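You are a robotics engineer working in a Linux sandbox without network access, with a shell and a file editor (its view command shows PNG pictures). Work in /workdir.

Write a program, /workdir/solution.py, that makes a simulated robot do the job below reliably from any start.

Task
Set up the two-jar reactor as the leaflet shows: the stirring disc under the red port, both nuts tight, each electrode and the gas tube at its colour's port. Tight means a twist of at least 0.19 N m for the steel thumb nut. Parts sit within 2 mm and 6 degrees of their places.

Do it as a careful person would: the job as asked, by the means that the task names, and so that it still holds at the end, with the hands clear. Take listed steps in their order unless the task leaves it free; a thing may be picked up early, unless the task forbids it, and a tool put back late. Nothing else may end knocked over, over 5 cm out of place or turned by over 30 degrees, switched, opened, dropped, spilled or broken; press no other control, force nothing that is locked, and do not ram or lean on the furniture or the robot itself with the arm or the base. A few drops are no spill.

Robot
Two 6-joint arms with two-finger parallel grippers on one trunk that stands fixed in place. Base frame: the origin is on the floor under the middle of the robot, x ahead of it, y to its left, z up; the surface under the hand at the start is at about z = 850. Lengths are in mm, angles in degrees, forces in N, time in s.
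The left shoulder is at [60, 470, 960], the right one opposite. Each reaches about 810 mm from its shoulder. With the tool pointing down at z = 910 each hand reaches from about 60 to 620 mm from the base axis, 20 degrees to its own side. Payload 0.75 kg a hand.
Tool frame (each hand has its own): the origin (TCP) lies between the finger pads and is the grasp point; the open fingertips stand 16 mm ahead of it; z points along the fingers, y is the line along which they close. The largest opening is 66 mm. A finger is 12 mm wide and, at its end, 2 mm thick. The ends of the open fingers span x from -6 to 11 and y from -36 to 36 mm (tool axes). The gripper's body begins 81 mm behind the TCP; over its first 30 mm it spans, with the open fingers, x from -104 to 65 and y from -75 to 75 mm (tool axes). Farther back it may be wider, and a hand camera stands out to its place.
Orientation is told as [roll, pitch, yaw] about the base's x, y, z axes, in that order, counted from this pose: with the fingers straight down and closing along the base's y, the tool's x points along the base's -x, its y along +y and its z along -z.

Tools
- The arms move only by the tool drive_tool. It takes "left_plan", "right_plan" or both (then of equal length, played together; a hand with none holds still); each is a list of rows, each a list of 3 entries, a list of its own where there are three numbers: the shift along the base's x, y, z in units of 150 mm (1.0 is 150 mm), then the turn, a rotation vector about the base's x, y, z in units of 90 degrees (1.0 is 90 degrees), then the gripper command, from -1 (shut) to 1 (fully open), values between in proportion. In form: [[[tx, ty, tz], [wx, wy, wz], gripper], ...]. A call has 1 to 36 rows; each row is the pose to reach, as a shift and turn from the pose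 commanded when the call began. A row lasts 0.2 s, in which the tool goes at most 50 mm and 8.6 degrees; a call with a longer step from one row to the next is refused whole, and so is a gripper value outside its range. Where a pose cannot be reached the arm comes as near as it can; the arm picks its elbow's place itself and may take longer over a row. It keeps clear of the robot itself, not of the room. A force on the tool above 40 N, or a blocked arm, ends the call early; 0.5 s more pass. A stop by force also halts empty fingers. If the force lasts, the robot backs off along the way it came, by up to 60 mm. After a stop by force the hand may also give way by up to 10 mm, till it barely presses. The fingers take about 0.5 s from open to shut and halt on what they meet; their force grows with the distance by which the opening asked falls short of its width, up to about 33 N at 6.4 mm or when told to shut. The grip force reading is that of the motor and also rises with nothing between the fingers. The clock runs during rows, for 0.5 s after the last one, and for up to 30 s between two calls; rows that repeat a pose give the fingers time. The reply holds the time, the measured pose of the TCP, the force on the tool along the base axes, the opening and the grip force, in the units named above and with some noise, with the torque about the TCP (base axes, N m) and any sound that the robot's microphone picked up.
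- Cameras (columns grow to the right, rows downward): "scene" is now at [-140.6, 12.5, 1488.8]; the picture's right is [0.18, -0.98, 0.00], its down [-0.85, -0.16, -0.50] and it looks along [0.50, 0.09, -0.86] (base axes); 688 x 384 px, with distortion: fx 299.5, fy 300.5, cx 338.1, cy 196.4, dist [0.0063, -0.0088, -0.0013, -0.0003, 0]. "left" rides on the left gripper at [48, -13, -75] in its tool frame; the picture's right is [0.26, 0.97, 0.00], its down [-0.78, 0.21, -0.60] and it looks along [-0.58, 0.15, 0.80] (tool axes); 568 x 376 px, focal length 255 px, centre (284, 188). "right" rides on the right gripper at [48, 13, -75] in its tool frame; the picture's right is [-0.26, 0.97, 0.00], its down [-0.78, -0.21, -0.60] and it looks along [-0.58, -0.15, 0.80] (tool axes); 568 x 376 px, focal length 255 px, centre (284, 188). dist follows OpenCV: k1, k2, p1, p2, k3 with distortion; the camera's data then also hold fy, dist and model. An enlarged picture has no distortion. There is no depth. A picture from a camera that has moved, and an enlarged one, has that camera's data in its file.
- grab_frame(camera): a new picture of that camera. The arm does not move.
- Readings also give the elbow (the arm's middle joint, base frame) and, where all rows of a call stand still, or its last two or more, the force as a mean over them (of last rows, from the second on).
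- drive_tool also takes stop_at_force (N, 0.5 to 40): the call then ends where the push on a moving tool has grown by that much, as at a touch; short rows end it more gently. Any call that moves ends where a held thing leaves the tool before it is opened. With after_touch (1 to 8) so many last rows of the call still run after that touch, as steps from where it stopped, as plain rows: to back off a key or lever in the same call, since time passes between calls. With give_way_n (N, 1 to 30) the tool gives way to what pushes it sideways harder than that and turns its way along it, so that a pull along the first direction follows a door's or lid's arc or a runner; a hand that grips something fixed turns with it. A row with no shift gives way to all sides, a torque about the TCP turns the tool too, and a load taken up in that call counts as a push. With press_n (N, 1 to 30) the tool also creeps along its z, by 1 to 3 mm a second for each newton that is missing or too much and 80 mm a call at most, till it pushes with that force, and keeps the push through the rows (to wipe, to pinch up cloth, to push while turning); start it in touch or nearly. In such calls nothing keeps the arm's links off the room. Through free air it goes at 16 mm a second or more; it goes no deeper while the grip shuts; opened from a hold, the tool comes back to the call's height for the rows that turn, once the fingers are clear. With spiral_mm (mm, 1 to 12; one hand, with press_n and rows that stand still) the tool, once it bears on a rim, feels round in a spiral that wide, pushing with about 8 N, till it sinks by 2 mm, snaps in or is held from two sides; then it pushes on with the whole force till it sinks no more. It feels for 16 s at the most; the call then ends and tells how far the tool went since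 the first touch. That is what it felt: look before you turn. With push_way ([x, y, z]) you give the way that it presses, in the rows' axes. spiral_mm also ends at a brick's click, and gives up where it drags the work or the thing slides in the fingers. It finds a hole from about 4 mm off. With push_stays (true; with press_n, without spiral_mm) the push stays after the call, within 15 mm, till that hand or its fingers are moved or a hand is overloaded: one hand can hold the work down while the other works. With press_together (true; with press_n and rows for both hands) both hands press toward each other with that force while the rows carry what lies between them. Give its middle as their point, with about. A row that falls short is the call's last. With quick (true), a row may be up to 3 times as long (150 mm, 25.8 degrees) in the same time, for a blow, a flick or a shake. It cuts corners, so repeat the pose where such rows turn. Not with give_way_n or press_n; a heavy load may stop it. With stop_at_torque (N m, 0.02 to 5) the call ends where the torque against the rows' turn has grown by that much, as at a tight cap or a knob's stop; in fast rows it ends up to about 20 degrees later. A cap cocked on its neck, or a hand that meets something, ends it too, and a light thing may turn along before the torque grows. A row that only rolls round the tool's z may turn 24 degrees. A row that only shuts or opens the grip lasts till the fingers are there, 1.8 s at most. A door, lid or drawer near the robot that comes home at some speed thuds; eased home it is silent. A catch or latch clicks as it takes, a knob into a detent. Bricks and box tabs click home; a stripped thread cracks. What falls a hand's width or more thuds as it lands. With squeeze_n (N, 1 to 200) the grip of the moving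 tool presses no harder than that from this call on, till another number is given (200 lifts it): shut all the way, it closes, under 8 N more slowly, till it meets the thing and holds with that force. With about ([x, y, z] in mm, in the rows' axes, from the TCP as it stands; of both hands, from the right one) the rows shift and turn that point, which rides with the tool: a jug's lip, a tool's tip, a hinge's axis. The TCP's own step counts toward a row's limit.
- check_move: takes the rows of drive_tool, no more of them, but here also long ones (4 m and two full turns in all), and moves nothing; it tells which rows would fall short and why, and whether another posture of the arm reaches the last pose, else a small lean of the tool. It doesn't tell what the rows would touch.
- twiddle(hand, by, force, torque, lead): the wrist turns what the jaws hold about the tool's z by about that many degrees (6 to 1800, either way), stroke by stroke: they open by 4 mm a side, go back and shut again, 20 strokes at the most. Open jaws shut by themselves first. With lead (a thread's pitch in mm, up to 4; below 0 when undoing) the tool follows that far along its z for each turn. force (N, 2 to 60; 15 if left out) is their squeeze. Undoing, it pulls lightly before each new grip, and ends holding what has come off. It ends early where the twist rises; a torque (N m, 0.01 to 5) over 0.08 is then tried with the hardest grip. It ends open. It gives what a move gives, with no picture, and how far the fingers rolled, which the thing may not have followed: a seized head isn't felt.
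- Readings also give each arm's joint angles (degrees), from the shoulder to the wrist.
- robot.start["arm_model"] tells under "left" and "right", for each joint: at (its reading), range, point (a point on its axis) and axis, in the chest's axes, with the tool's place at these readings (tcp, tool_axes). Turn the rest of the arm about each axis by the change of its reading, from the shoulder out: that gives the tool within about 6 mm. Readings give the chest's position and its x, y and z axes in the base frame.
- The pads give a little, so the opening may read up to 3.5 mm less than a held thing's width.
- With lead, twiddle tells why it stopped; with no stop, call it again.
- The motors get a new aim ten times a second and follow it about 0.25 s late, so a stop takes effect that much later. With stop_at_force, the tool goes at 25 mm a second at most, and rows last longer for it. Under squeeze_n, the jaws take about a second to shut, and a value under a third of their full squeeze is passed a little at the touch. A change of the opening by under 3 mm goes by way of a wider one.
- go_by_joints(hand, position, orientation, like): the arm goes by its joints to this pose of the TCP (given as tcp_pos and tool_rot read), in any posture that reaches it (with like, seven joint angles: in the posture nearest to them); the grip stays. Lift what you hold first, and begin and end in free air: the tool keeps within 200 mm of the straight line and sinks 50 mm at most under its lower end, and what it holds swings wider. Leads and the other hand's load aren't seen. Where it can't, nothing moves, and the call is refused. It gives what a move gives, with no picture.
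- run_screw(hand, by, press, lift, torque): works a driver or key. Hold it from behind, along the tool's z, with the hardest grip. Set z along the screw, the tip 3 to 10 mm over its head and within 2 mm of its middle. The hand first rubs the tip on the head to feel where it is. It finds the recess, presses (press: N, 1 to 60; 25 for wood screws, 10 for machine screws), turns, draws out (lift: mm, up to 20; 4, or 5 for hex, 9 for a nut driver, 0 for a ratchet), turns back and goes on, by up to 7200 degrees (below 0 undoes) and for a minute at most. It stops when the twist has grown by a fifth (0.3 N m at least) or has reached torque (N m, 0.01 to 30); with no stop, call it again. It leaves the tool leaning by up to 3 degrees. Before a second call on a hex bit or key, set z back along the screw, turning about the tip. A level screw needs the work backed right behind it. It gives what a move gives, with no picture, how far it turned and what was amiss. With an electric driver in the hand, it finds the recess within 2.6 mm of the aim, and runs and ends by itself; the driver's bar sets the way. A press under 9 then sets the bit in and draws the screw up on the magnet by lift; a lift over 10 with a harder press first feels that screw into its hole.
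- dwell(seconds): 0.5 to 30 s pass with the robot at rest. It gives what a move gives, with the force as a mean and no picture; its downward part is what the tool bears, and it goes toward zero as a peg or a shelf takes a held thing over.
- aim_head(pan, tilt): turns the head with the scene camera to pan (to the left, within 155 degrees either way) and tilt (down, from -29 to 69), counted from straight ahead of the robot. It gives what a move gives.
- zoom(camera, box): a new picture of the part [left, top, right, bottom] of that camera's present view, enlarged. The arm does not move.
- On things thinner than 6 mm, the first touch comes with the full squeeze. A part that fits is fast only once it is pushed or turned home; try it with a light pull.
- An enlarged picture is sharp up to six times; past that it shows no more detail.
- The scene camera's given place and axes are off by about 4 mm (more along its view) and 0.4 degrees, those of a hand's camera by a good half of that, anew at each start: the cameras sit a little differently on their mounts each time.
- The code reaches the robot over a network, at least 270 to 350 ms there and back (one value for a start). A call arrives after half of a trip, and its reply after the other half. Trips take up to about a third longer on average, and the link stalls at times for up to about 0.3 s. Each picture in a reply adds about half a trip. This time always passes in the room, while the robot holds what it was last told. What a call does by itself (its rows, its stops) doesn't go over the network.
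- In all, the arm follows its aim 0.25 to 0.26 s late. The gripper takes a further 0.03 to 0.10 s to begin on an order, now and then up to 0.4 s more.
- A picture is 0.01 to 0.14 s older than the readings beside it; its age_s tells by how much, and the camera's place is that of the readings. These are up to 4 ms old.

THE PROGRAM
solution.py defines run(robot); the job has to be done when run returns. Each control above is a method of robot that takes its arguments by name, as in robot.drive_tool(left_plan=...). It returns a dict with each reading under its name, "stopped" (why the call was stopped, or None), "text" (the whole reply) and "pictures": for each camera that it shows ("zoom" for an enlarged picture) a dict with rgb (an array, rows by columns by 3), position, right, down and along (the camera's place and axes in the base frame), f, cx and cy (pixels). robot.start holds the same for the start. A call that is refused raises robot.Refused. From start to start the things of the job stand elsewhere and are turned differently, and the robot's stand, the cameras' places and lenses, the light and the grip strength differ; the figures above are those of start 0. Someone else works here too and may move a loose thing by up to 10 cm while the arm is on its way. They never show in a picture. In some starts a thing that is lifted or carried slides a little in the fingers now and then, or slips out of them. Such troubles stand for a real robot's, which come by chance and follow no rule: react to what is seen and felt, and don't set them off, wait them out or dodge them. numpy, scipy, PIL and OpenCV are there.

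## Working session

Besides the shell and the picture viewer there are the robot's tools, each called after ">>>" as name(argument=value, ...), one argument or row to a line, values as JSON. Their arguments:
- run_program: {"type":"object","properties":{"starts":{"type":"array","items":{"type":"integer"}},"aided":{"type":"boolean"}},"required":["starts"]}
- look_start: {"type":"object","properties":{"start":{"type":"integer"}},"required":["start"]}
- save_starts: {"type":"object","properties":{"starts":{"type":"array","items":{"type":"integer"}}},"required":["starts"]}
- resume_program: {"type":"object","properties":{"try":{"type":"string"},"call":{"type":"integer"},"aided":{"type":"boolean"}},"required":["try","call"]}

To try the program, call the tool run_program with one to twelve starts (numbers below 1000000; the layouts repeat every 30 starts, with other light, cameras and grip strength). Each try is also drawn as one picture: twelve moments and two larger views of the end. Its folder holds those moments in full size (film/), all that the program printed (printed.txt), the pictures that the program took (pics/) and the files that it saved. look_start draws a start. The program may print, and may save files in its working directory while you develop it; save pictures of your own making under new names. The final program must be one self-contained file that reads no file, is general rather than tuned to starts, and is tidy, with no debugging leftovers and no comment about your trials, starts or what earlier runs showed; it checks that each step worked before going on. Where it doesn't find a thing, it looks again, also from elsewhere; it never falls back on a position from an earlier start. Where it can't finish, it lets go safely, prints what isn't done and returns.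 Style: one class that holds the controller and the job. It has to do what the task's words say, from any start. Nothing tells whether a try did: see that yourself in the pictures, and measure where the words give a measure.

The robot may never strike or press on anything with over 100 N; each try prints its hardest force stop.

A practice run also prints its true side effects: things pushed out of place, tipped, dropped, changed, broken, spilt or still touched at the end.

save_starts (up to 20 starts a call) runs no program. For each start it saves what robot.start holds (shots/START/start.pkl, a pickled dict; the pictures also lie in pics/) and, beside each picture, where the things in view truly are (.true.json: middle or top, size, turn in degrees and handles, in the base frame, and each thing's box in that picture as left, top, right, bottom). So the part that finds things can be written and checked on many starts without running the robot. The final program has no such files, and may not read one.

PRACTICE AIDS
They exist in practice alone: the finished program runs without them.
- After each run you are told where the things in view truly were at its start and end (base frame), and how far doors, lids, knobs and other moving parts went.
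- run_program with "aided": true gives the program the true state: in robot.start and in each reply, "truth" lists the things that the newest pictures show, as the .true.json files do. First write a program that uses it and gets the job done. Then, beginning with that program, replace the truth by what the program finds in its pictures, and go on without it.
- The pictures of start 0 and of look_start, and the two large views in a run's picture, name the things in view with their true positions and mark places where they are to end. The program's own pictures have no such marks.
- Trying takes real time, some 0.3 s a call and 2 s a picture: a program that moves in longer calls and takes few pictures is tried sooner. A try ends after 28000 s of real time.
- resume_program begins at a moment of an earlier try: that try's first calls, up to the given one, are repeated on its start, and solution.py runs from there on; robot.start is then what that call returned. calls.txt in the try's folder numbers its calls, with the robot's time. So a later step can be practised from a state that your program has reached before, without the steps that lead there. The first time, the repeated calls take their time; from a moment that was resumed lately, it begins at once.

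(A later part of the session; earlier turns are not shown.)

```bash
cd /workdir; cat src/d_robot.py
```

```text
# ---------------------------------------------------------------- the robot at work

class Trouble(Exception):
    """A step didn't go as it should."""


class Reactor:
    """Drives the two arms through the steps of the leaflet."""

    def __init__(self, robot):
        self.robot = robot
        self.reply = robot.start
        self.arms = [self.new_arm(name) for name in SIDES]
        self.board = body('board', BOARD)
        self.stand = body('stand', STAND)
        self.shades = [body('rack', RACK_SHADE), body('leaflet', LEAFLET, LEAFLET_POSE)]
        self.ground = np.full(CELLS, TABLE, np.float32)
        self.mapped = None, None
        self.unknown = [body('unknown', [block((-100, -400, 0), (130, 480, 135))])]
        self.loose = []
        self.placed = []
        self.todo = [copy(step) for step in STEPS]
        self.spots = self.likely = self.wish = None
        self.lost_at = np.full(2, np.inf)
        self.upset = set()
        self.rockings = 0
        self.unrest = 0
        self.dice = np.random.default_rng(0)
        self.note(robot.start)
        for arm in self.arms:
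            picture = robot.start['pictures'][arm.name]
            arm.aim = arm.read
            arm.told_mount = inv(shift(*arm.shoulder) @ arm.read) @ told_pose(picture)

    def new_arm(self, name):
        start = self.robot.start
        shoulder = np.add(start['chest position'], start['arm_model'][name]['point'][1])
        return Record(name=name, side=SIDES[name], shoulder=shoulder, base=None, read=None,
                      errors=np.zeros(39), cov=np.diag(ERROR_SIZES ** 2), seen_at=np.zeros(6),
                      mount=camera_mount(SIDES[name]), tip=np.eye(4), opening=WIDEST,
                      width=WIDEST, force=np.zeros(3), lag=np.zeros(6), held=None, parked=False,
                      calibrated=False)

    # ------------------------------------------------------------ readings and the arms' model

    def note(self, reply):
        self.reply = reply
        for arm in self.arms:
            turn = Rotation.from_euler('xyz', reply[arm.name + '_tool_rot'], degrees=True)
            position = reply[arm.name + '_tcp_pos'] - arm.shoulder
            arm.read = framed(turn.as_matrix() @ DOWN[:3, :3], position)
            arm.width = reply[arm.name + '_grip_width']
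            arm.force = np.array(reply[arm.name + '_wrist_force'])
            arm.twist = -arm.read[:3, Z] @ reply[arm.name + '_wrist_torque']
        return reply

    def tool(self, arm, joints=None):
        """Where the tool truly is in the work frame, now or at these joint readings."""
        joints = inverse(arm.read) if joints is None else joints
        return arm.base @ forward(joints, arm.errors)[0] @ arm.tip

    def rough_joints(self, arm, tools):
        return inverse(inv(arm.base @ shift(*arm.errors[SHIFTS][:3])) @ tools) - arm.errors[OFFSETS]

    def joints_for(self, arm, tool):
        """The joint readings at which the tool truly has this pose."""
        joints = self.rough_joints(arm, tool)
        goal = inv(arm.base) @ tool @ inv(arm.tip)
        scale = np.array([1, 1, 1, 200, 200, 200])
        for _ in range(6):
            pose, slopes = forward(joints, arm.errors)
            J = slopes[:, OFFSETS] * scale[:, None]
            joints = joints + np.linalg.solve(J.T @ J + 30 * np.eye(6),
                                              J.T @ (gap(goal, pose) * scale))
        return joints

    def reading_for(self, arm, tool):
        return forward(self.joints_for(arm, tool))[0]

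    # ------------------------------------------------------------ moving

    def drive(self, arm, steps, **options):
        """One call with a row for each step, a shift and a turn from the pose last commanded."""
        rows = [[list(step[:3] / 150), list(step[3:] / (90 * DEG)), 2 * arm.opening / WIDEST - 1]
                for step in steps]
        self.note(self.robot.drive_tool(**{arm.name + '_plan': rows}, **options))
        arm.aim = arm.read if self.reply['stopped'] else nudged(arm.aim, steps[-1])
        return self.reply['stopped']

    def send(self, arm, path, rest=0, eager=10, **options):
        """Drives through poses as the arm reads them; tells why it was stopped, if it was.

        A joint trails its command by FRICTION_LAG, so one that turns round gets that much extra,
        the sooner the more eager the move is.
        """
        path = list(path) + [path[-1]] * rest
        while path:
            joints = start = inverse(arm.read)
            steps, lag, last = [np.zeros(6)], arm.lag, arm.read
            while path and len(steps) < 33 and norm(steps[-1][3:]) < 115 * DEG:
                before, joints = joints, inverse(path.pop(0))
                lag = np.clip(lag + eager * (joints - before), -FRICTION_LAG, FRICTION_LAG)
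                pose = forward(joints + lag - arm.lag)[0]
                rows = int((norm(gap(pose, last).reshape(2, 3), axis=1) / LONGEST_ROW).max()) + 1
                steps += list(np.linspace(steps[-1], gap(pose, arm.read), rows + 1)[1:])
                last = pose
            stopped = self.drive(arm, steps[1:], **options)
            end = inverse(arm.read)
            short = np.where(abs(end - start) > .5 * DEG, 0, joints - end)
            arm.lag = np.clip(lag + short, -FRICTION_LAG, FRICTION_LAG)
            if stopped:
                return stopped
        return None

    def glide(self, arm, goal, pace=25, **options):
        """Moves the tool straight to goal, by pace mm a row at the most."""
        path = stepped(straight(arm.read, self.reading_for(arm, goal)), pace)
        return self.send(arm, path, **options)

    def settle(self, arm, goal, across, along):
        """Glides to goal again and again, till the tool comes to rest near enough to it."""
        for count in range(9):
            miss = gap(goal, self.tool(arm)) / (1 + max(count - 2, 0) / 4)
            if norm(miss[:2]) < across and abs(miss[Z]) < along and norm(miss[3:]) < 1.5 * DEG:
                return
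            eager = 10 if count == 0 and norm(miss[:3]) > 3 else .7
            if self.glide(arm, goal, 12, rest=CREEP_ROWS, eager=eager):
                return

    def grip(self, arm, opening, **options):
        arm.opening = float(np.clip(opening, 0, WIDEST))
        self.drive(arm, [np.zeros(6)] * 2, **options)

    def check_hold(self, arm):
        if arm.held and not fits(arm.held.name, arm.width):
            raise Trouble('the %s slipped out of the fingers' % arm.held.name)

    def terrain(self, but=None, things=None):
        """The height map of the things as they stand, or of those given, but for one."""
        things = without(things or [self.stand, *self.unknown, *self.loose, *self.placed], but)
        key = [b.pose.round(1).tolist() for b in things]
        if key != self.mapped[0]:
            self.mapped = key, widened(piled(self.ground, things))
        return self.mapped[1]

    def strain(self, arm, tools):
        """How ill the arm takes these tool poses: 0 at ease, infinite out of reach."""
        joints = self.rough_joints(arm, tools)
        low, high = JOINT_RANGE
        spare = np.minimum(joints - low, high - joints) / DEG
        spare[..., 2] -= np.maximum(-arm.errors[2], 0) / DEG
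        cost = (np.maximum(1 - spare / [20, 15, 32, 90, 30, 40], 0) ** 2) @ [9, 9, 26, 9, 12, 9]
        return np.where(spare.min(-1) < 0, np.inf, cost)

    def posture_cost(self, arm, tools, opening, terrain, tight=False):
        """Strain and lack of room at each of these tool poses; in a tight spot any room will do."""
        cost = self.strain(arm, tools)
        possible = np.isfinite(cost)
        points, wish = hand_points(opening)
        points = carry(tools[possible], points)
        share = (clearance(terrain, points, .6 * (wish - 4)) / wish).min(-1, initial=1)
        lack = np.where(share < .3, np.inf, 80 * (1 - share) ** 2)
        if tight:
            room = clearance(terrain, points).min(-1, initial=9)
            lack = np.minimum(lack, np.where(room < 0, np.inf, 160 - 12 * room))
        cost[possible] += lack
        return cost

    def climb(self, arm, tool, height, slant=0):
        """The way from a pose up to a height, drawn in where the arm's reach demands it.

        With slant it first goes that many times as far to the arm's own side as it is drawn in.
        """
        wrist = point(tool, z=-LINKS[5, Z]) - arm.base[:3, 3]
        reach, span = max(norm(wrist), EASY_REACH), norm(wrist[:2])

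        def way(t):
            lift = t * max(height - tool[Z, 3], 0)
            excess = max(span - max(reach ** 2 - (wrist[Z] + lift) ** 2, 0) ** .5, 0)
            aside = spin(Z, arm.side * min(slant * excess, 110) / span)
            drawn = point(aside, *wrist[:2] * (1 - excess / span))
            return shift(*(drawn - wrist)[:2], lift) @ tool
        return way

    def climbing_room(self, arm, tool, points, terrain):
        """The least room of the points where the best way up leaves the vertical, and its slant."""
        best = -np.inf, 0
        for slant in (0, 1.3, 2.8):
            way = self.climb(arm, tool, 330, slant)
            tools = np.array(list(map(way, np.linspace(0, 1, 16))))
            tools = tools[norm(tools[:, :2, 3] - tool[:2, 3], axis=1) > 1]
            room = clearance(terrain, carry(tools, points)).min(initial=MARGINS[-1])
            if room > best[0]:
                best = room, slant
            if room >= 9:
                break
        return best

    def travel(self, arm, goal, pace=35):
        """Takes the tool to goal over everything that stands in the way."""
        if arm.parked:
            for other in self.arms:
                if other is not arm:
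                    self.park(other)
        arm.parked = False
        if not arm.held and arm.opening < arm.width - 3:
            self.grip(arm, arm.opening)
        terrain = self.terrain()
        points = hand_points(max(arm.opening, arm.width))[0]
        if arm.held:
            points = np.r_[points, carry(arm.held.pose, skin(arm.held.solids, 8))]

        def room(tools):
            spots = carry(np.array(tools), points)
            return sum(clearance(terrain, spots, below).min() for below in (0, 8, 20))

        start = self.tool(arm)
        if arm.opening > arm.width + 3 and room([start]) < 9:
            opening, arm.opening = arm.opening, arm.width
            self.glide(arm, self.climb(arm, start, start[Z, 3] + 35)(1))
            start, arm.opening = self.tool(arm), opening
        wanted = min(room([start]), room([goal]))
        ends = [(end, self.climbing_room(arm, end, points, terrain)[1]) for end in (start, goal)]
        best = None
        for height in np.arange(min(start[Z, 3], goal[Z, 3]), 360, 20):
            up, down = (self.climb(arm, end, height, slant) for end, slant in ends)
            first, last = self.joints_for(arm, up(1)), self.joints_for(arm, down(1))
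            swing = np.linspace(first, last, max(10, int(abs(last - first).max() / .05)))
            tools = [self.tool(arm, q) for q in swing]
            length = norm(np.diff([t[:3, 3] for t in tools], axis=0), axis=1).sum()
            lack = (3 * MARGINS[-1] if length > 60 else wanted) - room(tools)
            if best is None or lack < best[0]:
                best = lack, up, first, last, down
            if lack <= 0:
                break
        _, up, first, last, down = best
        path = (stepped(lambda t: self.reading_for(arm, up(t)), pace, 0)
                + stepped(lambda t: forward(first + t * (last - first))[0], pace)
                + stepped(lambda t: self.reading_for(arm, down(1 - t)), pace * .7, 0))
        if self.send(arm, path):
            self.check_hold(arm)
            raise Trouble('the %s arm was stopped on its way' % arm.name)

    def park(self, arm, ahead=270, out=10):
        """Takes the hand up and out to its own side."""
        if not arm.parked:
            self.travel(arm, arm.base @ shift(ahead, out * arm.side, 210) @ DOWN)
            arm.parked = True

    # ------------------------------------------------------------ looking

    def picture(self, arm, points=None, margin=0):
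        """A view of the hand's camera; with points, enlarged to them and a margin round them."""
        if points is None:
            picture = self.robot.grab_frame(camera=arm.name)['pictures'][arm.name]
        else:
            whole = view_of(self.robot.start['pictures'][arm.name], self.tool(arm) @ arm.mount)
            size = np.array(whole.rgb.shape[1::-1])
            pixels = project(whole, carry(shift(*point(compass(4), margin).T), points))
            pixels = np.clip(pixels.reshape(-1, 2), 0, size)
            half = size * np.clip(((np.ptp(pixels, axis=0) + 14) / size).max(), 1 / 6, 1) / 2
            centre = np.clip((pixels.min(0) + pixels.max(0)) / 2, half, size - half)
            box = np.clip(np.r_[centre - half, centre + half], 0, np.r_[size, size])
            picture = self.robot.zoom(camera=arm.name, box=box.tolist())['pictures']['zoom']
        arm.read = shift(*-arm.shoulder) @ told_pose(picture) @ inv(arm.told_mount)
        return self.aimed(arm, view_of(picture, None))

    def aimed(self, arm, view):
        """The view with its pose and its covers set from where the hand now is."""
        tool = self.tool(arm)
        view.pose = tool @ arm.mount
        view.covers = [body('fingers', finger_covers(arm.width), tool)]
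        return view

    def landmarks(self):
        return [self.board, self.stand] + [b for b in self.placed if b.name == 'lid']

    def things(self, *but):
        """The things that can't be seen through, but for some."""
        every = [self.board, self.stand, *self.shades, *self.loose, *self.placed]
        return [b for b in without(every, *but) if b.name != 'jar']

    def look(self, arm):
        """Takes a picture and calibrates the arm by the board and the stand in it."""
        view = self.picture(arm)
        joints = inverse(arm.read)
        keep = np.ones(39)
        keep[REMAINDER] = np.exp(-norm(joints - arm.seen_at) / .5)
        arm.errors = arm.errors * keep
        arm.cov = arm.cov * np.outer(keep, keep) + np.diag((1 - keep ** 2) * ERROR_SIZES ** 2)
        arm.seen_at = joints

        view = self.aimed(arm, view)
        pose, slopes = forward(joints, arm.errors)
        pose = arm.base @ pose
        expected = slopes @ arm.cov @ slopes.T
        marks = self.landmarks()
        others = self.things(*marks) + (moved([arm.held], self.tool(arm)) if arm.held else [])
        found = search([view], marks, pose[:3, 3], expected, others)
        view.found = found
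        if found.count > 40 and found.score > (.5 if arm.calibrated else .62):
            arm.calibrated = True
            seen = inv(arm.base) @ inv(motion(found.step, pose[:3, 3])) @ pose
            before = arm.errors
            for _ in range(3):
                pose, slopes = forward(joints, arm.errors)
                gain = arm.cov @ slopes.T @ inv(slopes @ arm.cov @ slopes.T)
                arm.errors = before + gain @ (gap(seen, pose) + slopes @ (arm.errors - before))
            gained = np.eye(39) - gain @ slopes
            arm.cov = gained @ arm.cov @ gained.T + gain @ found.cov @ gain.T
        return self.aimed(arm, view)

    def find_fingers(self, arm, views):
        """Learns from views with the fingers open where the fingertips lie from the camera."""
        nominal = camera_mount(arm.side)
        views = [Record(**{**vars(view), 'pose': nominal, 'covers': []}) for view in views]
        fingers = [body('fingers', finger_edges(arm.width))]
        found = search(views, fingers, nominal[:3, 3], spread(2.2, .15))
        arm.tip = motion(found.step, nominal[:3, 3])
        arm.mount = inv(arm.tip) @ nominal
        self.trace('fingers', found)
        return found.score > .6

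    def vantage(self, arm, target, distance, like=DOWN):
        """A free tool pose, turned much like like, that points at target from that far."""
        yaws, tilts = np.meshgrid(np.arange(-180, 180, 15) * DEG, np.arange(-40, 61, 10) * DEG)
        turns = np.r_[[framed(like[:3, :3], (0, 0, 0))],
                      spin(Z, yaws.ravel()) @ spin(Y, -tilts.ravel()) @ DOWN]
        unlike = Rotation.from_matrix(turns[:, :3, :3] @ like[:3, :3].T).magnitude() / DEG
        terrain, things = self.terrain(), self.things()
        options = []
        for farther in (0, 30, 70):
            tools = shift(*target) @ turns @ shift(z=-distance - farther)
            cost = self.posture_cost(arm, shift(z=-8) @ tools, WIDEST, terrain)
            cost += unlike / 4 + (lean(turns @ DOWN) / 15) ** 2 + farther / 8
            options += [(c, tool) for c, tool in zip(cost, tools) if np.isfinite(c)]
        options.sort(key=lambda option: option[0])
        for _, tool in options[:150]:
            eye = (tool @ arm.mount)[:3, 3]
            if not hidden(things, eye, np.array([target + 22 * unit(eye - target)]))[0]:
                return tool
        if not options:
            raise Trouble('the %s hand has no place to look from' % arm.name)
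        return options[0][1]

    def find_stand(self):
        """Sets the work frame from the scene camera, with the hands out of its way."""
        for arm in self.arms:
            arm.base = shift(*arm.shoulder - [350, 0, MAT_HEIGHT])
            self.glide(arm, self.climb(arm, self.tool(arm), 300)(1), 30)
        height, width = self.robot.start['pictures']['scene']['rgb'].shape[:2]
        for ahead, out in ((270, 10), (170, -40), (300, -120)):
            for arm in self.arms:
                arm.parked = False
                self.park(arm, ahead, out)
            picture = self.robot.zoom(camera='scene', box=[0, 0, width, height])['pictures']['zoom']
            view = view_of(picture, told_pose(picture))
            origin, score = board_place(view, [self.board, self.stand], self.shades)
            self.trace('board', origin, score)
            if score > .25:
                break
        else:
            raise Trouble('the set-up board is not in view')
        for arm in self.arms:
            arm.base = shift(*arm.shoulder - origin)
        bases = [body('base', [tube(105, -110, -50), tube(70, -50, 60)], arm.base)
                 for arm in self.arms]
        self.ground = piled(bare_table(), [self.board, self.shades[1], *bases])
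        self.spots = np.r_[free_ground(self.terrain(things=[self.stand]), 16, 6),
                           grid((30, 110), (-370, -150), 16, RACK_TOP)] + 12 * UP
        self.likely = np.exp(-np.maximum(past_mat(self.spots)[0], 0) / 70)
        self.wish = self.likely.copy()

    def calibrate(self, arm):
        """Shows the stand to the hand's camera from several sides."""
        views = []
        for x, y in ((0, 50), (-55, 130), (40, 250), (60, 60), (-40, 0), (0, 120), (0, -40)):
            self.travel(arm, self.vantage(arm, np.array([x, y * arm.side, 0.]), 200))
            views.append(self.scan(arm))
            if len(views) > 2 and arm.calibrated and self.find_fingers(arm, views):
                return
        raise Trouble('the %s hand does not see the stand' % arm.name)

    # ------------------------------------------------------------ finding the parts

    def missing(self, name):
        """Whether fewer of these parts are known than are needed."""
        return (sum(step.name == name for step in STEPS)
                > sum(b.name == name for b in self.loose + self.placed))

    def recognise(self, arm, thing, doubt):
        """Takes an enlarged picture of a thing and, if it is there, corrects its pose."""
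        view = self.picture(arm, extent(thing), 2 * doubt)
        others = self.things(thing)
        found = matched(view, thing, others, doubt)
        if any(b is thing for b in self.loose):
            found.good = confirms(thing.name, found)
        else:
            found.good = convincing(view, thing.name, found, others)
        if found.good:
            thing.pose = found.pose
        self.trace('see_' + thing.name, view, [part(thing.name, found.pose)], found, found.good, found.pose, getattr(thing, 'share', ''))
        return found

    def vacant(self, name, spots):
        """At which spots such a part could stand without running into one that is known."""
        free = np.ones(spots.shape[:-1], bool)
        for b in self.loose + [b for b in self.placed if b.name in SMALL_PARTS]:
            if b.name not in LONG_PARTS:
                least = (GRIPS[b.name].width + GRIPS[name].width * (name != 'lid')) / 2 - 4
                free &= norm(spots[..., :2] - middle(b)[:2], axis=-1) > least
        return free

    def guesses(self, view, name, lying):
        """Where the view may show such a part, apart from the things that are known."""
        spots = np.empty((0, 3)) if lying else np.reshape(SLOTS.get(name, []), (-1, 3))
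        if lying or name not in (*PORTS, 'bridge'):
            terrain = self.terrain(things=[self.stand, *self.loose, *self.placed])
            room = 0 if name == 'lid' else .3 * GRIPS[name].width
            spots = np.r_[spots, free_ground(terrain, 2 if room < 10 else 3, room)]
            if name in self.upset and name in SMALL_PARTS:
                lids = [b for b in self.loose + self.placed if b.name == 'lid']
                spots = np.vstack([spots, *(carry(lid.pose, LID_FACE) for lid in lids)])
        spots = spots[self.vacant(name, spots)]
        return hints(view, name, spots, resting_poses(name, lying), self.things())

    def scan(self, arm):
        """Takes a picture, and a closer one of each place where it may show a missing part."""
        view = self.look(arm)
        if arm.calibrated:
            for name, look in LOOKS.items():
                for lying in (False, True) if name in self.upset and look.lying else (False,):
                    for guess in self.guesses(view, name, lying) if self.missing(name) else ():
                        if (self.missing(name) and self.recognise(arm, guess, 3).good
                                and self.vacant(name, middle(guess))):
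                            self.loose.append(guess)
            self.wish[in_sight(view, self.spots, self.things())] *= .25
        return view

    def outlooks(self):
        """Poses of the hands over the table, the spots that each one shows, and its ease."""
        yaws, tilts = np.arange(-90, 91, 45) * DEG, np.array([-15, 5, 30]) * DEG
        turns = spin(Z, yaws[:, None]) @ spin(Y, -tilts)
        places = shift(*grid((-140, 221), (-480, 541), 60, 195).T)
        tools = (places[:, None, None] @ turns @ DOWN).reshape(-1, 4, 4)
        terrain, things = self.terrain(), self.things()
        options = []
        for arm in self.arms:
            view = view_of(self.robot.start['pictures'][arm.name], None)
            costs = self.posture_cost(arm, shift(z=-10) @ tools, WIDEST, terrain)
            for tool, cost in zip(tools[costs < 8], costs[costs < 8]):
                view.pose = tool @ arm.mount
                view.covers = [body('fingers', finger_covers(WIDEST), tool)]
                options.append((arm, tool, in_sight(view, self.spots, things), 1 - cost / 30))
        return map(np.array, zip(*options))

    def look_for(self, names):
        """Looks from one place after another, where most is unseen, till the parts are found."""
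        if not any(map(self.missing, names)):
            return
        arms, tools, shown, ease = self.outlooks()
        ease *= 1 - self.unrest / 40 * self.dice.random(len(ease))
        rarity = (shown.sum(0) + 5.) ** -.5
        for count in range(24):
            if count == 5:
                self.upset.add('bushing')
                self.wish += self.likely / 2
            busy = np.array([.6 if arm.parked else 1 for arm in arms])
            k = (shown @ (self.wish * rarity) * ease * busy).argmax()
            ease[k] = 0
            arms[k].opening = WIDEST
            self.travel(arms[k], tools[k])
            self.scan(arms[k])
            if not any(map(self.missing, names)):
                return
        self.upset.update(names)

    def forget(self, thing):
        """Notes that a thing isn't where it was, so that it is looked for round there first."""
        self.loose, self.placed = without(self.loose, thing), without(self.placed, thing)
        self.lost_at = middle(thing)[:2]
        self.upset.add(thing.name)
        apart = norm(self.spots[:, :2] - self.lost_at, axis=1)
        self.wish = np.exp(-apart / 60) + .02 * self.likely
```

```bash
cd /workdir; sed -n 1,345p src/e_handling.py
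```

```text
    # ------------------------------------------------------------ planning

    def easiest(self, arm, tools, lift, costs, points, terrain):
        """The least cost of these tool poses, with the way up from them, and its index."""
        options = [(np.inf, 0)]
        for k in np.argsort(costs)[:3]:
            if costs[k] < min(options)[0]:
                room = self.climbing_room(arm, lift @ tools[k], points, terrain)[0]
                if room >= 0:
                    options.append((costs[k] + np.interp(room, [0, 1.5, 9], [90, 35, 0]), k))
        return min(options)

    def plan(self, thing, steps, terrain=None, tight=False):
        """The easiest way to take a thing and to lower it into the seat of one of the steps."""
        name, depth = thing.name, steps[0].depth
        terrain = terrain or self.terrain(thing)
        count = {'lid': 1, 'bridge': 2}.get(name, 24)
        turns = compass(72 if tight else count)
        seats = np.concatenate([step.seat @ compass(count) for step in steps])
        extras = np.repeat([step.cost for step in steps], count)
        extras = extras + self.unrest * self.dice.random(len(extras))
        low = shift(z=depth + 5 if name == 'disc' and depth else 0)
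        lift, hover = shift(z=rise(thing)), shift(z=depth + HOVER)
        opening = min(GRIPS[name].width + (7 if tight else 10), WIDEST)
        best = Record(cost=np.inf)
        for hold in holds(name, tight):
            picks, places = thing.pose @ turns @ hold.pose, self.stand.pose @ seats @ hold.pose
            points = np.r_[hand_points(opening)[0], carry(inv(hold.pose), skin(thing.solids, 8))]
            for arm in self.arms:
                cost = hold.cost + 4 * max(hold.tilt - steps[0].tilt, 0)
                if cost + extras.min() >= best.cost:
                    continue
                costs = (self.posture_cost(arm, picks, opening, terrain, tight)
                         + self.strain(arm, lift @ picks) / 2)
                costs[cost + extras.min() + costs >= best.cost] = np.inf
                taking, i = self.easiest(arm, picks, lift, costs, points, terrain)
                if taking == np.inf:
                    continue
                costs = (self.posture_cost(arm, low @ places, opening - 4, terrain)
                         + self.strain(arm, hover @ places) + extras)
                giving, j = self.easiest(arm, places, hover, costs, points, terrain)
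                if cost + taking + giving < best.cost:
                    best = Record(arm=arm, thing=thing, cost=cost + taking + giving, hold=hold,
                                  turn=turns[i], seat=seats[j], depth=depth, opening=opening)
        return best

    def scene_at(self, step):
        """The things as they will stand when a step comes."""
        before = self.todo[:[s is step for s in self.todo].index(True)]
        gone = {s.name for s in before} - {step.name}
        return ([self.stand, *self.placed] + [b for b in self.loose if b.name not in gone]
                + [part(s.name, self.stand.pose @ s.seat) for s in before])

    def stopovers(self, thing):
        """Lists of places where a thing may be set down on its way: upright, or still lying."""
        name, back = thing.name, inv(self.stand.pose)
        if name == 'lid':
            return [[place(name, back @ shift(LID_CLEAR_X, thing.pose[Y, 3]), 0)]]
        if name == 'bridge':
            return []
        if name in PORTS:
            port = self.stand.pose @ LID_SEAT @ shift(*PORTS['blue'], LID_TOP)
            taken = np.array([middle(b)[:2] for b in self.loose + self.placed if b.name in PORTS])
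            return [[place(name, back @ hole @ shift(z=-SHAFTS[name]), SHAFTS[name])
                     for hole in holes if norm(taken - hole[:2, 3], axis=1).min() > 15]
                    for holes in ([port], [shift(*at, RACK_TOP) for at in RACK_SLOTS])]
        rests = [np.eye(4)[None]]
        if lean(thing.pose) > 45 and LOOKS[name].lying:
            rests.append(resting_poses(name, True)[[7, 9, 11]])
        terrain, points = self.terrain(thing), skin(thing.solids, 8)
        return [[place(name, back @ pose, 0) for at in SPARE_SPOTS for pose in shift(*at) @ poses
                 if clearance(terrain, carry(pose, points), -1).min() > 8] for poses in rests]

    def detour(self, thing, step):
        """The easiest way to a place from which the thing is easily taken for its step."""
        now, later = self.terrain(thing), self.terrain(thing, self.scene_at(step))
        ways = [Record(cost=np.inf)]
        for spots in self.stopovers(thing):
            for spot in spots:
                there = part(thing.name, self.stand.pose @ spot.seat)
                spot.cost = self.plan(there, [step], later).cost
            spots = sorted(spots, key=lambda spot: spot.cost)[:8]
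            if spots and spots[0].cost < 2 * AWKWARD:
                ways.append(self.plan(thing, spots, now))
                if ways[-1].cost < spots[0].cost + AWKWARD:
                    break
                if thing.name in SMALL_PARTS:
                    ways.append(self.plan(thing, spots, now, True))
        return min(ways, key=lambda way: way.cost)

    # ------------------------------------------------------------ picking

    def examine(self, arm, thing, like):
        """Looks at a thing from close by and corrects its pose."""
        arm.opening = WIDEST
        long = thing.name in LONG_PARTS
        for distance, doubt in ((70, 3), (120, 6)):
            self.travel(arm, self.vantage(arm, top_of(thing), distance + 40 * long, like))
            self.look(arm)
            if self.recognise(arm, thing, doubt + 3 * long).good:
                return
        self.forget(thing)
        raise Trouble('the %s is not where it was' % thing.name)

    def take(self, way):
        """Grips a thing and lifts it free."""
        arm, thing, g = way.arm, way.thing, GRIPS[way.thing.name]
        self.trace('plan', thing.name, arm.name, way.hold.tilt, way.cost, thing.pose, way.seat, way.hold.sway)
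        on_thing = way.turn @ way.hold.pose
        self.examine(arm, thing, thing.pose @ on_thing)
        over = overhang(thing, thing.pose @ on_thing) + 5
        arm.opening = way.opening
        self.travel(arm, shift(z=over + 8) @ thing.pose @ on_thing)
        seen = self.recognise(arm, thing, 1.5)
        if seen.count > 25 and seen.score < .6 * LOOKS[thing.name].match:
            self.forget(thing)
            raise Trouble('the %s has gone from under the hand' % thing.name)
        goal = thing.pose @ on_thing
        self.settle(arm, shift(z=over) @ goal, 1.5, 4)
        self.glide(arm, shift(z=3) @ goal, 8, rest=CREEP_ROWS)
        self.settle(arm, goal, 1.2, 1)
        self.grip(arm, 0)
        self.trace('grip', gap(self.tool(arm), goal), arm.width)
        if not fits(thing.name, arm.width):
            self.grip(arm, way.opening)
            self.glide(arm, shift(z=over + 10) @ goal)
            self.forget(thing)
            raise Trouble('the fingers missed the ' + thing.name)
        held = inv(self.tool(arm)) @ thing.pose @ way.turn
        held[Y, 3] -= point(held, z=g.floor + g.depth)[Y]
        arm.held, arm.sway = part(thing.name, held), abs(way.hold.sway)
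        arm.source = thing.pose @ way.turn, rise(thing) - 10 if stands_in_hole(thing) else 0
        self.loose = without(self.loose, thing)
        self.glide(arm, shift(z=rise(thing)) @ self.tool(arm), 8)
        self.check_hold(arm)
        self.checkpoint()

    def pull_out(self):
        """Draws the lid away from the rack, with the shut fingertips hooked in its ports."""
        for lid in [b for b in self.loose if b.name == 'lid' and b.pose[Z, 3] < 10] * 5:
            ports = carry(lid.pose, np.array([[*at, LID_TOP] for at in PORTS.values()]))
            ports = [min(end, key=lambda port: port[X]) for end in (ports[:2], ports[2:])]
            other, port = sorted(ports, key=lambda port: port[X])
            pull = shift(max(LID_CLEAR_X - 16 - port[X], -45))
            if pull[X, 3] > -8:
                return
            yaws, tilts = np.meshgrid(np.arange(-80, 81, 10) * DEG, np.arange(25, 46, 5) * DEG)
            tools = (shift(*port) @ spin(Z, yaws.ravel()) @ spin(Y, -tilts.ravel()) @ DOWN
                     @ shift(1 - FINGER_EDGE, 0, -FINGER_TIP))
            terrain = self.terrain(lid)
            costs = [self.posture_cost(arm, tools, 0, terrain) + (abs(yaws) + tilts).ravel() * 5
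                     + self.posture_cost(arm, pull @ tools, 0, terrain) for arm in self.arms]
            k, i = np.unravel_index(np.argmin(costs), np.shape(costs))
            arm, tool = self.arms[k], tools[i]
            self.trace('pull', arm.name, tool, costs[k][i], pull)
            if costs[k][i] == np.inf:
                return
            before = lid.pose
            self.examine(arm, lid, tool)
            tool = shift(*point(lid.pose @ inv(before), *port) - port) @ tool
            arm.opening = 0
            self.travel(arm, shift(z=12) @ tool)
            self.settle(arm, shift(z=2) @ tool, 1, 2)
            self.send(arm, [arm.read] * 5, press_n=4, push_way=self.downward(arm))
            tool = self.tool(arm)
            path = stepped(straight(arm.read, self.reading_for(arm, pull @ tool)), 4)
            self.send(arm, path, 1, press_n=4, push_way=self.downward(arm))
            drawn = gap(self.tool(arm), tool)[:3]
            self.glide(arm, shift(z=20) @ self.tool(arm), 8)
            swing = np.cross(port - other, drawn)[Z] / norm(port - other) ** 2
            lid.pose = motion([0, 0, 0, 0, 0, swing], other) @ lid.pose
            self.examine(arm, lid, tool)

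    # ------------------------------------------------------------ placing

    def measure_held(self, arm):
        """Corrects the pose of the held part in the hand, where it may have slid.

        The flat disc's outline tells little of a slight tilt, so only a large one counts for it.
        """
        view = self.picture(arm, carry(self.tool(arm), extent(arm.held)), 5)
        tool = self.tool(arm)
        thing, = moved([arm.held], tool)
        pivot = point(tool, PAD_MIDDLE, 0, 10)
        give = .03 if thing.name == 'disc' else 1
        tries = []
        for slide, turn in ((1.5, 3 * give), (5, 10 * give), (4, 25)):
            cov = spread((slide, .4 + arm.sway / 20, slide), (give + arm.sway / 2, turn, .7))
            tries.append(search([view], [thing], pivot, turned_spread(cov, tool), self.things()))
            found = tries[np.argmax([t.score / 1.15 ** k for k, t in enumerate(tries)])]
            if len(tries) > 1 and found.score > .5:
                break
        thing.pose = motion(found.step, pivot) @ thing.pose
        self.trace('held', view, [thing], *tries)
        if found.score < .3:
            raise Trouble('the %s is not seen in the hand' % thing.name)
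        arm.held.pose = inv(tool) @ thing.pose

    def peek(self, arm, over, marks):
        """A tool pose near over, and turned like it, from which the marks show past the part."""
        offsets = np.r_[grid((-90, 91), (-90, 91), 15), grid((-90, 91), (-90, 91), 15, 25)]
        view = view_of(self.robot.start['pictures'][arm.name], over @ arm.mount)
        spots = (marks - offsets[:, None]).reshape(-1, 3)
        covers = [body('fingers', finger_covers(arm.width), over), *moved([arm.held], over)]
        shown = in_frame(view, project(view, spots), 15) & ~hidden(covers, view.pose[:3, 3], spots)
        tools = shift(*offsets.T) @ over
        room = clearance(self.terrain(), carry(tools, extent(arm.held)), 8).min(1)
        costs = (self.posture_cost(arm, tools, arm.width, self.terrain()) + 100 * (room < 9)
                 + norm(offsets, axis=1) / 6 - 40 * shown.reshape(len(offsets), -1).mean(1))
        return tools[costs.argmin()] if np.isfinite(costs.min()) else over

    def find_seat(self, arm, seat, marks):
        """The seat as this hand sees it, and a close view of it; follows the stand if it slid."""
        hosts = [self.stand] + [b for b in self.placed if b.name in ('lid', 'bushing')]
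        others = self.things(*hosts) + (moved([arm.held], self.tool(arm)) if arm.held else [])
        centre = marks.mean(0)
        wide, close = self.look(arm), self.picture(arm, marks, 22)
        for slide, turn, least, match in ((2.5, 1, 30, .4), (14, 5, 200, .5)):
            cov = spread((slide, slide, .4), (.15, .15, turn))
            found = search([wide, close], hosts, centre, cov, others)
            self.trace('host', close, moved(hosts, motion(found.step, centre)), found)
            if found.count > least and found.score > match:
                break
        else:
            return seat, close
        slide = motion(found.step * [1, 1, 0, 0, 0, 1], centre)
        if norm(found.step[:2]) + 100 * abs(found.step[5]) > 1.5:
            for thing in [self.stand, *self.placed]:
                thing.pose = slide @ thing.pose
        return shift(z=found.step[Z]) @ slide @ seat, close

    def line_up(self, arm, seat, depth):
        """Brings the held part over its seat; gives the seat as this hand sees it."""
        marks = carry(shift(z=depth) @ seat, mouth_marks(arm.held.name))
        hover = shift(z=depth + HOVER)
        self.travel(arm, self.peek(arm, hover @ seat @ inv(arm.held.pose), marks), 30)
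        self.measure_held(arm)
        if (abs(point(inv(self.stand.pose) @ seat)[:2]) < STAND[0].b[:2]).all():
            seat = self.find_seat(arm, seat, marks)[0]
        else:
            self.look(arm)
        self.travel(arm, hover @ seat @ inv(arm.held.pose), 20)
        return seat

    def downward(self, arm):
        """The true way down, in the axes of the readings."""
        lower = self.reading_for(arm, shift(z=-5) @ self.tool(arm))
        return unit(lower[:3, 3] - arm.read[:3, 3]).tolist()

    def miss(self, arm, seat):
        """How far the held part is from its seat."""
        return gap(self.tool(arm) @ arm.held.pose, seat)

    def sink(self, arm, seat, drop):
        """Lowers the held part by drop and steers it toward the axis of its seat."""
        step = self.miss(arm, seat) * [-.8, -.8, 0, 0, 0, -.8] - [0, 0, drop, 0, 0, 0]
        tool = self.tool(arm)
        return self.glide(arm, motion(step, (tool @ arm.held.pose)[:3, 3]) @ tool, 4, eager=0)

    def insert(self, arm, seat, mouths):
        """Lowers the held part into its seat, slowly at the heights where it enters an opening.

        Where it bears on a rim, it is lifted, measured anew and set down a little to one side.
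        """
        self.settle(arm, shift(z=mouths[0] + 9) @ seat @ inv(arm.held.pose), 1.2, 3)
        self.check_hold(arm)
        heading = np.arctan2(*self.tool(arm)[1::-1, X])
        for peck in PECKS:
            aim = shift(*point(spin(Z, heading), *peck)) @ seat
            height, slack, free = self.miss(arm, seat)[Z], 0., max(arm.force[Z], 0)
            for _ in range(40):
                mouth = max([m for m in mouths if m - 2.5 < height], default=-9)
                drop = np.clip(min(height - mouth - 6, height + 1), 2.2, 12)
                if self.sink(arm, aim, drop):
                    self.check_hold(arm)
                    raise Trouble('the %s was stopped on its way in' % arm.held.name)
                before, height = height, self.miss(arm, seat)[Z]
                slack = slack + drop - (before - height) if before - height < .5 * drop else 0
                self.trace('down', self.miss(arm, aim), slack, arm.force)
                at_rim = min(abs(height - np.array(mouths))) < 2.5
                most = 4 if height < 1.5 else 6 if height < 3 or at_rim else 13
                if height < -1.5 or slack > most or arm.force[Z] - free > HARDEST_PUSH:
                    break
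            if arm.held.name == 'jar' and 3 < height < mouths[0] + 2:
                self.send(arm, [arm.read] * 2, press_n=4, spiral_mm=3, push_way=self.downward(arm))
                height, slack = self.miss(arm, seat)[Z] - 1, 0
                self.trace('spiral', self.miss(arm, aim), self.reply['stopped'])
            tips = carry(inv(seat) @ self.tool(arm), fingertips(arm.width))[:, Z].min()
            on_tips = tips < mouths[0] + 2 and arm.held.name not in ON_STUDS
            self.drive(arm, [np.array([0, 0, max(slack - 1, 0), 0, 0, 0])])
            if height < 3 or (on_tips and height < mouths[0] / 2):
                return
            self.settle(arm, shift(z=height + 8) @ aim @ inv(arm.held.pose), 3, 2.5)
            self.trace('stall', height)
            if on_tips:
                raise Trouble('the %s has slid too deep into the fingers' % arm.held.name)
            self.measure_held(arm)
        raise Trouble('the %s does not go in' % arm.held.name)

    def drop_in(self, arm, seat, depth):
        """Lowers the disc into the jar as far as the fingers fit, and lets it go level."""
        fingers = carry(inv(arm.held.pose), hand_points(GRIPS['disc'].width + 2.5)[0])
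        dip = fingers[norm(fingers[:, :2], axis=1) > JAR_BORE - 1.5, Z].min() - 1
        goal = shift(z=depth - dip) @ seat @ inv(arm.held.pose)
        self.settle(arm, shift(z=dip) @ goal, 1, 3)
        self.check_hold(arm)
        self.glide(arm, shift(z=4) @ goal, 6, rest=CREEP_ROWS)
        self.settle(arm, goal, .7, 1.5)
        self.trace('over', self.miss(arm, seat), arm.force, dip)
        self.release(arm, 2.5, dip + 12)

    def release(self, arm, play=8, clear=12):
        """Opens the fingers and lifts them off the part."""
        thing, = moved([arm.held], self.tool(arm))
        self.grip(arm, GRIPS[thing.name].width + play)
        arm.held = None
        self.glide(arm, shift(z=overhang(thing, self.tool(arm)) + clear) @ self.tool(arm), 8)

    def set_down(self, arm, seat, depth):
        """Puts the held part into a seat of that depth, or on the ground, and gives that part."""
        name = arm.held.name
        seat = self.line_up(arm, seat, depth)
        if name == 'disc' and depth:
            self.drop_in(arm, seat, depth)
        elif depth:
            shelf = [RACK_SHELF] if depth > RACK_SHELF and seat[Z, 3] < 20 else []
            self.insert(arm, seat, [depth, SECOND_MOUTH.get(name, depth), *shelf])
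            self.release(arm)
        else:
            self.glide(arm, shift(z=3) @ seat @ inv(arm.held.pose), 5, rest=CREEP_ROWS)
            self.settle(arm, shift(z=-.8) @ seat @ inv(arm.held.pose), 2, 1.2)
            self.release(arm)
        self.loose.append(part(name, seat))
        return self.loose[-1]

    def rock(self, arm, seat):
        """Tips the held jar to four sides in free air, so that a disc on its edge falls over.

        The last of them is the side that will lie under the red port.
        """
        x, y, _ = point(inv(seat), *PORTS['red'])
        sides = spin(Z, np.arctan2(y, x) + np.array([90, -90, 180, 0]) * DEG)
        tips = np.r_[[np.eye(4)], sides @ spin(Y, 42 * DEG) @ inv(sides)]
        places = shift(*grid((-150, 51), (-250, 251), 50, 150).T)[:, None] @ compass(12)
```

```bash
cd /workdir; sed -n 345,672p src/e_handling.py
```

```text
        places = shift(*grid((-150, 51), (-250, 251), 50, 150).T)[:, None] @ compass(12)
        tools = places.reshape(-1, 1, 4, 4) @ tips @ inv(arm.held.pose)
        costs = self.posture_cost(arm, tools.reshape(-1, 4, 4), WIDEST, self.terrain())
        upright, *tipped = tools[np.minimum(costs, 1e4).reshape(-1, len(tips)).sum(1).argmin()]
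        self.travel(arm, upright)
        for tool in tipped:
            self.travel(arm, tool)
            self.travel(arm, upright)

    def shift_to(self, way, rocked=False):
        self.take(way)
        if rocked:
            self.rock(way.arm, way.seat)
        return self.set_down(way.arm, self.stand.pose @ way.seat, way.depth)

    def nearer_arm(self, pose):
        return min(self.arms, key=lambda arm: norm(arm.base[:2, 3] - pose[:2, 3]))

    def sighting(self, arm, thing, like):
        """Looks at a part that should sit in the reactor; gives the fit if it shows about there.

        From one side a disc on its edge may look like a flat one, so it has to pass in two views.
        """
        arm.opening = WIDEST
        disc = thing.name == 'disc'
        cov = spread((8, 8, .6), 1) if disc else spread((1.3, 1.3, 2.5), (2, 2, .5))
        on_stand, passed = inv(self.stand.pose) @ thing.pose, 0
        for distance, turn in ((70, 0), (70, 80), (120, -40), (120, 20)):
            thing.pose = self.stand.pose @ on_stand
            distance += 40 * (disc or thing.name in LONG_PARTS)
            self.travel(arm, self.vantage(arm, top_of(thing), distance, spin(Z, turn * DEG) @ like))
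            seat, view = self.find_seat(arm, thing.pose, extent(thing))
            found = search([view], [part(thing.name, seat)], point(seat), cov, self.things(thing))
            found.pose = motion(found.step, point(seat)) @ seat
            self.trace('sits_' + thing.name, view, [part(thing.name, found.pose)], found)
            flat = found.score * found.count > FLAT_MATCH
            passed += flat if disc else confirms(thing.name, found)
            if passed == (2 if disc else 1):
                return found
        return None

    # ------------------------------------------------------------ the nuts

    def nut_grip(self, arm, nut):
        """The most upright tool pose that the arm reaches on a nut that is down on the lid."""
        spot = nut.pose[:2, 3]
        outward = np.arctan2(*(spot - arm.base[:2, 3])[::-1])
        for tilt in np.arange(0, 30) * DEG:
            tool = (shift(*spot, POST_TOP + LID_TOP + 8.5) @ spin(Z, outward) @ spin(Y, -tilt)
                    @ DOWN @ shift(z=3.5 - FINGER_TIP))
            over = shift(z=21) @ tool
            if min(self.rough_joints(arm, over)[2], self.joints_for(arm, over)[2]) > 25 * DEG:
                break
        return tool

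    def nut_height(self, arm, nut):
        """Looks at a nut on its stud, corrects its place and tells how high it is over the lid."""
        seen = self.sighting(arm, nut, self.nut_grip(arm, nut))
        if not seen:
            self.forget(nut)
            raise Trouble('the nut is not seen on its stud')
        nut.pose = shift(*seen.pose[:2, 3], nut.pose[Z, 3])
        return np.clip(seen.pose[Z, 3] - POST_TOP - LID_TOP, 0, NUT_DROP)

    def reset_aim(self, arm):
        """Commands the present pose outright, so that the commanded pose is known exactly."""
        pose = arm.read
        turn = Rotation.from_matrix(pose[:3, :3] @ DOWN[:3, :3].T).as_euler('xyz', degrees=True)
        with suppress(self.robot.Refused):
            self.note(self.robot.go_by_joints(
                hand=arm.name, position=list(pose[:3, 3] + arm.shoulder), orientation=list(turn),
                like=self.reply[arm.name + '_joint angles']))
            arm.aim = pose

    def roll(self, arm, angle, pace, **options):
        """Turns the last joint alone to an angle, by pace a row; tells why it was stopped."""
        turn = angle - inverse(arm.read)[5]
        turns = np.linspace(0, turn, min(2 + int(abs(turn) / pace), 36))
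        return self.drive(arm, np.outer(turns, np.r_[0, 0, 0, arm.aim[:3, Z]]), **options)

    def close_on_nut(self, arm, tool, opening):
        """Grips a nut on its stud."""
        self.settle(arm, tool, 1, 1.3)
        self.grip(arm, opening)
        self.trace('gripped', gap(self.tool(arm), tool), arm.width, arm.force)
        if arm.width < GRIPS['nut'].width - 3:
            raise Trouble('the fingers missed the nut on its stud')

    def leave_nut(self, arm):
        """Opens the fingers and lifts them straight up."""
        self.grip(arm, NUT_OPENING)
        self.glide(arm, shift(z=17) @ self.tool(arm), 8)

    def run_down(self, arm, nut):
        """Turns a nut down its stud with a light grip, stroke by stroke, till it resists.

        The hand bears down a little, so that it can't lift the nut off before the thread takes.
        """
        height = self.nut_height(arm, nut)
        tool = self.nut_grip(arm, nut)
        rest = self.joints_for(arm, tool)[5]
        swing = min(1.6 * np.arcsin(6 / max(lean(tool @ DOWN), 6)), 140 * DEG)
        arm.opening = NUT_OPENING
        self.travel(arm, shift(z=height + 16) @ tool)
        self.reset_aim(arm)
        self.trace('screw', arm.name, lean(tool @ DOWN), height)
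        self.checkpoint()
        for _ in range(int((height + 4) / PITCH * np.pi / swing) + 2):
            self.grip(arm, NUT_OPENING)
            self.glide(arm, shift(z=height + 7) @ tool @ spin(Z, inverse(arm.read)[5] - rest), 8)
            self.roll(arm, -swing, 23 * DEG)
            start = shift(z=height) @ tool @ spin(Z, -swing - rest)
            self.trace('back', gap(self.tool(arm), start), arm.twist)
            self.close_on_nut(arm, start, GRIPS['nut'].width - 4.5)
            self.glide(arm, shift(z=-1) @ self.tool(arm))
            stopped = self.roll(arm, swing, (18 if height > 1.5 else 8) * DEG, stop_at_torque=.15)
            height = max(height - PITCH * (inverse(arm.read)[5] + swing) / (2 * np.pi), 0)
            nut.pose[Z, 3] = POST_TOP + LID_TOP + height
            self.trace('turned', (inverse(arm.read)[5] + swing) / DEG, height, gap(self.tool(arm), tool)[:3], arm.twist, arm.force, (stopped or '')[-90:-50])
            if stopped:
                break
        self.leave_nut(arm)

    def tighten(self, arm, nut):
        """Turns a nut by small steps with the full grip; gives the most twist that it bore.

        A weak grip slips on the knurl, so it is taken anew, each time nearer to the pads' edge.
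        """
        height = self.nut_height(arm, nut)
        borne = 0
        for inset in (1.5, 0, -2):
            tool = shift(z=height / 2 - 1.5) @ self.nut_grip(arm, nut) @ shift(-inset)
            arm.opening = NUT_OPENING
            self.travel(arm, shift(z=15) @ tool)
            self.close_on_nut(arm, tool, 0)
            step = 2 * DEG * np.r_[-inset * arm.read[:3, Y], arm.read[:3, Z]]
            last = 0
            for _ in range(25):
                stopped = self.drive(arm, [step] * 2)
                borne, last = max(borne, (last + arm.twist) / 2), arm.twist
                self.trace('tight', inverse(arm.read)[5] / DEG, arm.twist, gap(self.tool(arm), tool)[:3], stopped)
                if stopped or borne > WANTED_TWIST or not fits('nut', arm.width):
                    break
            self.leave_nut(arm)
            if borne > LEAST_TWIST or borne < LEAST_TWIST / 2:
                break
        return borne

    def screw_on(self, nut):
        """Runs a nut that sits on its stud down to the lid and tightens it."""
        arm = self.nearer_arm(nut.pose)
        self.run_down(arm, nut)
        twist = self.tighten(arm, nut)
        if twist < LEAST_TWIST:
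            raise Trouble('the nut does not get tight')
        nut.pose[Z, 3] = POST_TOP + LID_TOP
        if self.nut_height(arm, nut) > 2.5:
            raise Trouble('the nut is not seen down on the lid')
        print('A nut is tightened with %.2f N m.' % twist)

    # ------------------------------------------------------------ the job

    def make_room(self):
        """Moves the small parts that the growing reactor would shut in."""
        self.look_for(SMALL_PARTS)
        for thing in [b for b in self.loose if b.name in SMALL_PARTS]:
            steps = [s for s in self.todo if s.name == thing.name]
            cost = min(self.plan(thing, [step], self.terrain(thing, self.scene_at(step))).cost
                       for step in steps)
            if cost > AWKWARD:
                way = self.detour(thing, steps[-1])
                if way.cost + 10 < cost:
                    self.shift_to(way)

    def check_seated(self, arm, thing):
        """Makes sure by a picture that a part sits where it was put."""
        seen = self.sighting(arm, thing, self.tool(arm))
        if not seen:
            self.forget(thing)
            raise Trouble('the %s is not seen in its place' % thing.name)
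        aside = abs(seen.step[:2]).max() * (thing.name != 'disc')
        if max(aside, seen.step[Z]) > 2.5 or norm(seen.step[3:5]) > 5 * DEG:
            thing.pose = seen.pose
            raise Trouble('the %s does not sit right' % thing.name)

    def count_in(self, step, thing, seat):
        """Counts a part to the reactor."""
        step.part = part(thing.name, self.stand.pose @ seat)
        self.loose = without(self.loose, thing)
        self.placed.append(step.part)

    def fell_in(self, step):
        """Whether a part that was lost near its seat is seen to sit there."""
        thing, wish = part(step.name, self.stand.pose @ step.seat), self.wish
        if not self.missing(step.name) or norm(thing.pose[:2, 3] - self.lost_at) > 40:
            return False
        self.loose.append(thing)
        try:
            self.check_seated(self.nearer_arm(thing.pose), thing)
        except Trouble:
            self.wish = wish
            return False
        self.count_in(step, thing, step.seat)
        return True

    def put_in(self, step):
        """Fetches a part, by way of a better place if it lies awkwardly, and seats it."""
        if step.name not in SMALL_PARTS or all(b.name != step.name for b in self.loose):
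            self.look_for([step.name])
        things = [b for b in self.loose if b.name == step.name]
        if not things:
            raise Trouble('a %s is not found' % step.name)
        self.pull_out()
        seat = point(self.stand.pose @ step.seat)
        things = [b for b in things if norm(point(b.pose) - seat) < 20] or things
        way = min((self.plan(thing, [step]) for thing in things), key=lambda way: way.cost)
        if step.name == 'disc' and lean(way.thing.pose) > 5:
            way.cost += 2 * AWKWARD
        if way.cost > AWKWARD:
            other = min((self.detour(thing, step) for thing in things), key=lambda way: way.cost)
            if other.cost + 10 < way.cost:
                way = self.plan(self.shift_to(other), [step])
        if way.cost == np.inf:
            raise Trouble('there is no way to take the ' + step.name)
        thing = self.shift_to(way, step.rocked)
        if step.name != 'disc':
            self.check_seated(way.arm, thing)
        self.count_in(step, thing, way.seat)

    def rock_first(self, disc):
        """Puts a step before the others, in which the disc's jar is rocked and seated again."""
        jar = min((b for b in self.placed if b.name == 'jar'),
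                  key=lambda jar: norm(point(jar.pose) - point(disc.pose)))
        self.placed = without(self.placed, jar)
        self.loose.append(jar)
        self.todo.insert(0, place('jar', inv(self.stand.pose) @ jar.pose, WELL_TOP - FLOOR))
        self.todo[0].rocked = True
        self.rockings += 1

    def do_step(self):
        """Does the next step of the leaflet, or what is left of it."""
        step = self.todo[0]
        if not any(b is step.part for b in self.placed) and not self.fell_in(step):
            self.put_in(step)
        if step.name == 'nut':
            self.screw_on(step.part)
        if step.name == 'disc':
            arm = self.nearer_arm(step.part.pose)
            if not self.sighting(arm, step.part, DOWN):
                if self.rockings < ROCKINGS:
                    return self.rock_first(step.part)
                print('The disc was let go inside its jar, but is not seen to lie flat.')
        self.step_done()
        self.todo.pop(0)

    def let_go(self):
        """Empties the hands: what they hold goes back to where it was taken from."""
        for arm in self.arms:
            if arm.held:
                self.grip(arm, 0)
                if fits(arm.held.name, arm.width):
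                    with suppress(Trouble, self.robot.Refused):
                        self.set_down(arm, *arm.source)
            if arm.held:
                if fits(arm.held.name, arm.width):
                    with suppress(Trouble, self.robot.Refused):
                        self.lay_down(arm)
                self.forget(*moved([arm.held], self.tool(arm)))
                self.release(arm)

    def lay_down(self, arm):
        """Lowers the held part to the freest of the spare spots, however it lies in the hand."""
        thing, = moved([arm.held], self.tool(arm))
        foot = np.r_[middle(thing)[:2], extent(thing)[:, Z].min()]
        tools = shift(*(np.c_[SPARE_SPOTS, np.ones(len(SPARE_SPOTS))] - foot).T) @ self.tool(arm)
        room = clearance(self.terrain(), carry(tools, extent(arm.held))).min(1)
        costs = self.posture_cost(arm, tools, arm.width, self.terrain()) - 5 * room
        self.travel(arm, tools[costs.argmin()], 20)

    def persist(self, action, *arguments):
        """Does something, and after a mishap again, each time a little differently."""
        for attempt in range(ATTEMPTS):
            self.unrest = 5 * attempt
            try:
                return action(*arguments)
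            except (Trouble, self.robot.Refused) as trouble:
                print('Mishap: %s.' % trouble)
                self.trace('trouble', trouble)
                self.let_go()
        raise Trouble('%d attempts have failed' % ATTEMPTS)

    def survey(self):
        """Finds the board, calibrates the arms and finds the parts."""
        self.find_stand()
        for arm in self.arms:
            self.persist(self.calibrate, arm)
        self.persist(self.look_for, LOOKS)
        self.unknown = []

    def work(self):
        """Does the steps of the leaflet in their order."""
        try:
            self.survey()
            with suppress(Trouble):
                self.persist(self.pull_out)
                self.persist(self.make_room)
            while self.todo:
                self.persist(self.do_step)
            print('All steps of the leaflet are done.')
        except (Trouble, self.robot.Refused) as trouble:
            print('Stopped: %s.' % trouble)
            print('Not done:', ', '.join(step.name for step in self.todo))
        for arm in self.arms:
            with suppress(Trouble, self.robot.Refused):
                self.park(arm)

    def trace(self, *items):
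        pass

    def checkpoint(self):
        pass

    def step_done(self):
        pass


def run(robot):
    Reactor(robot).work()
```

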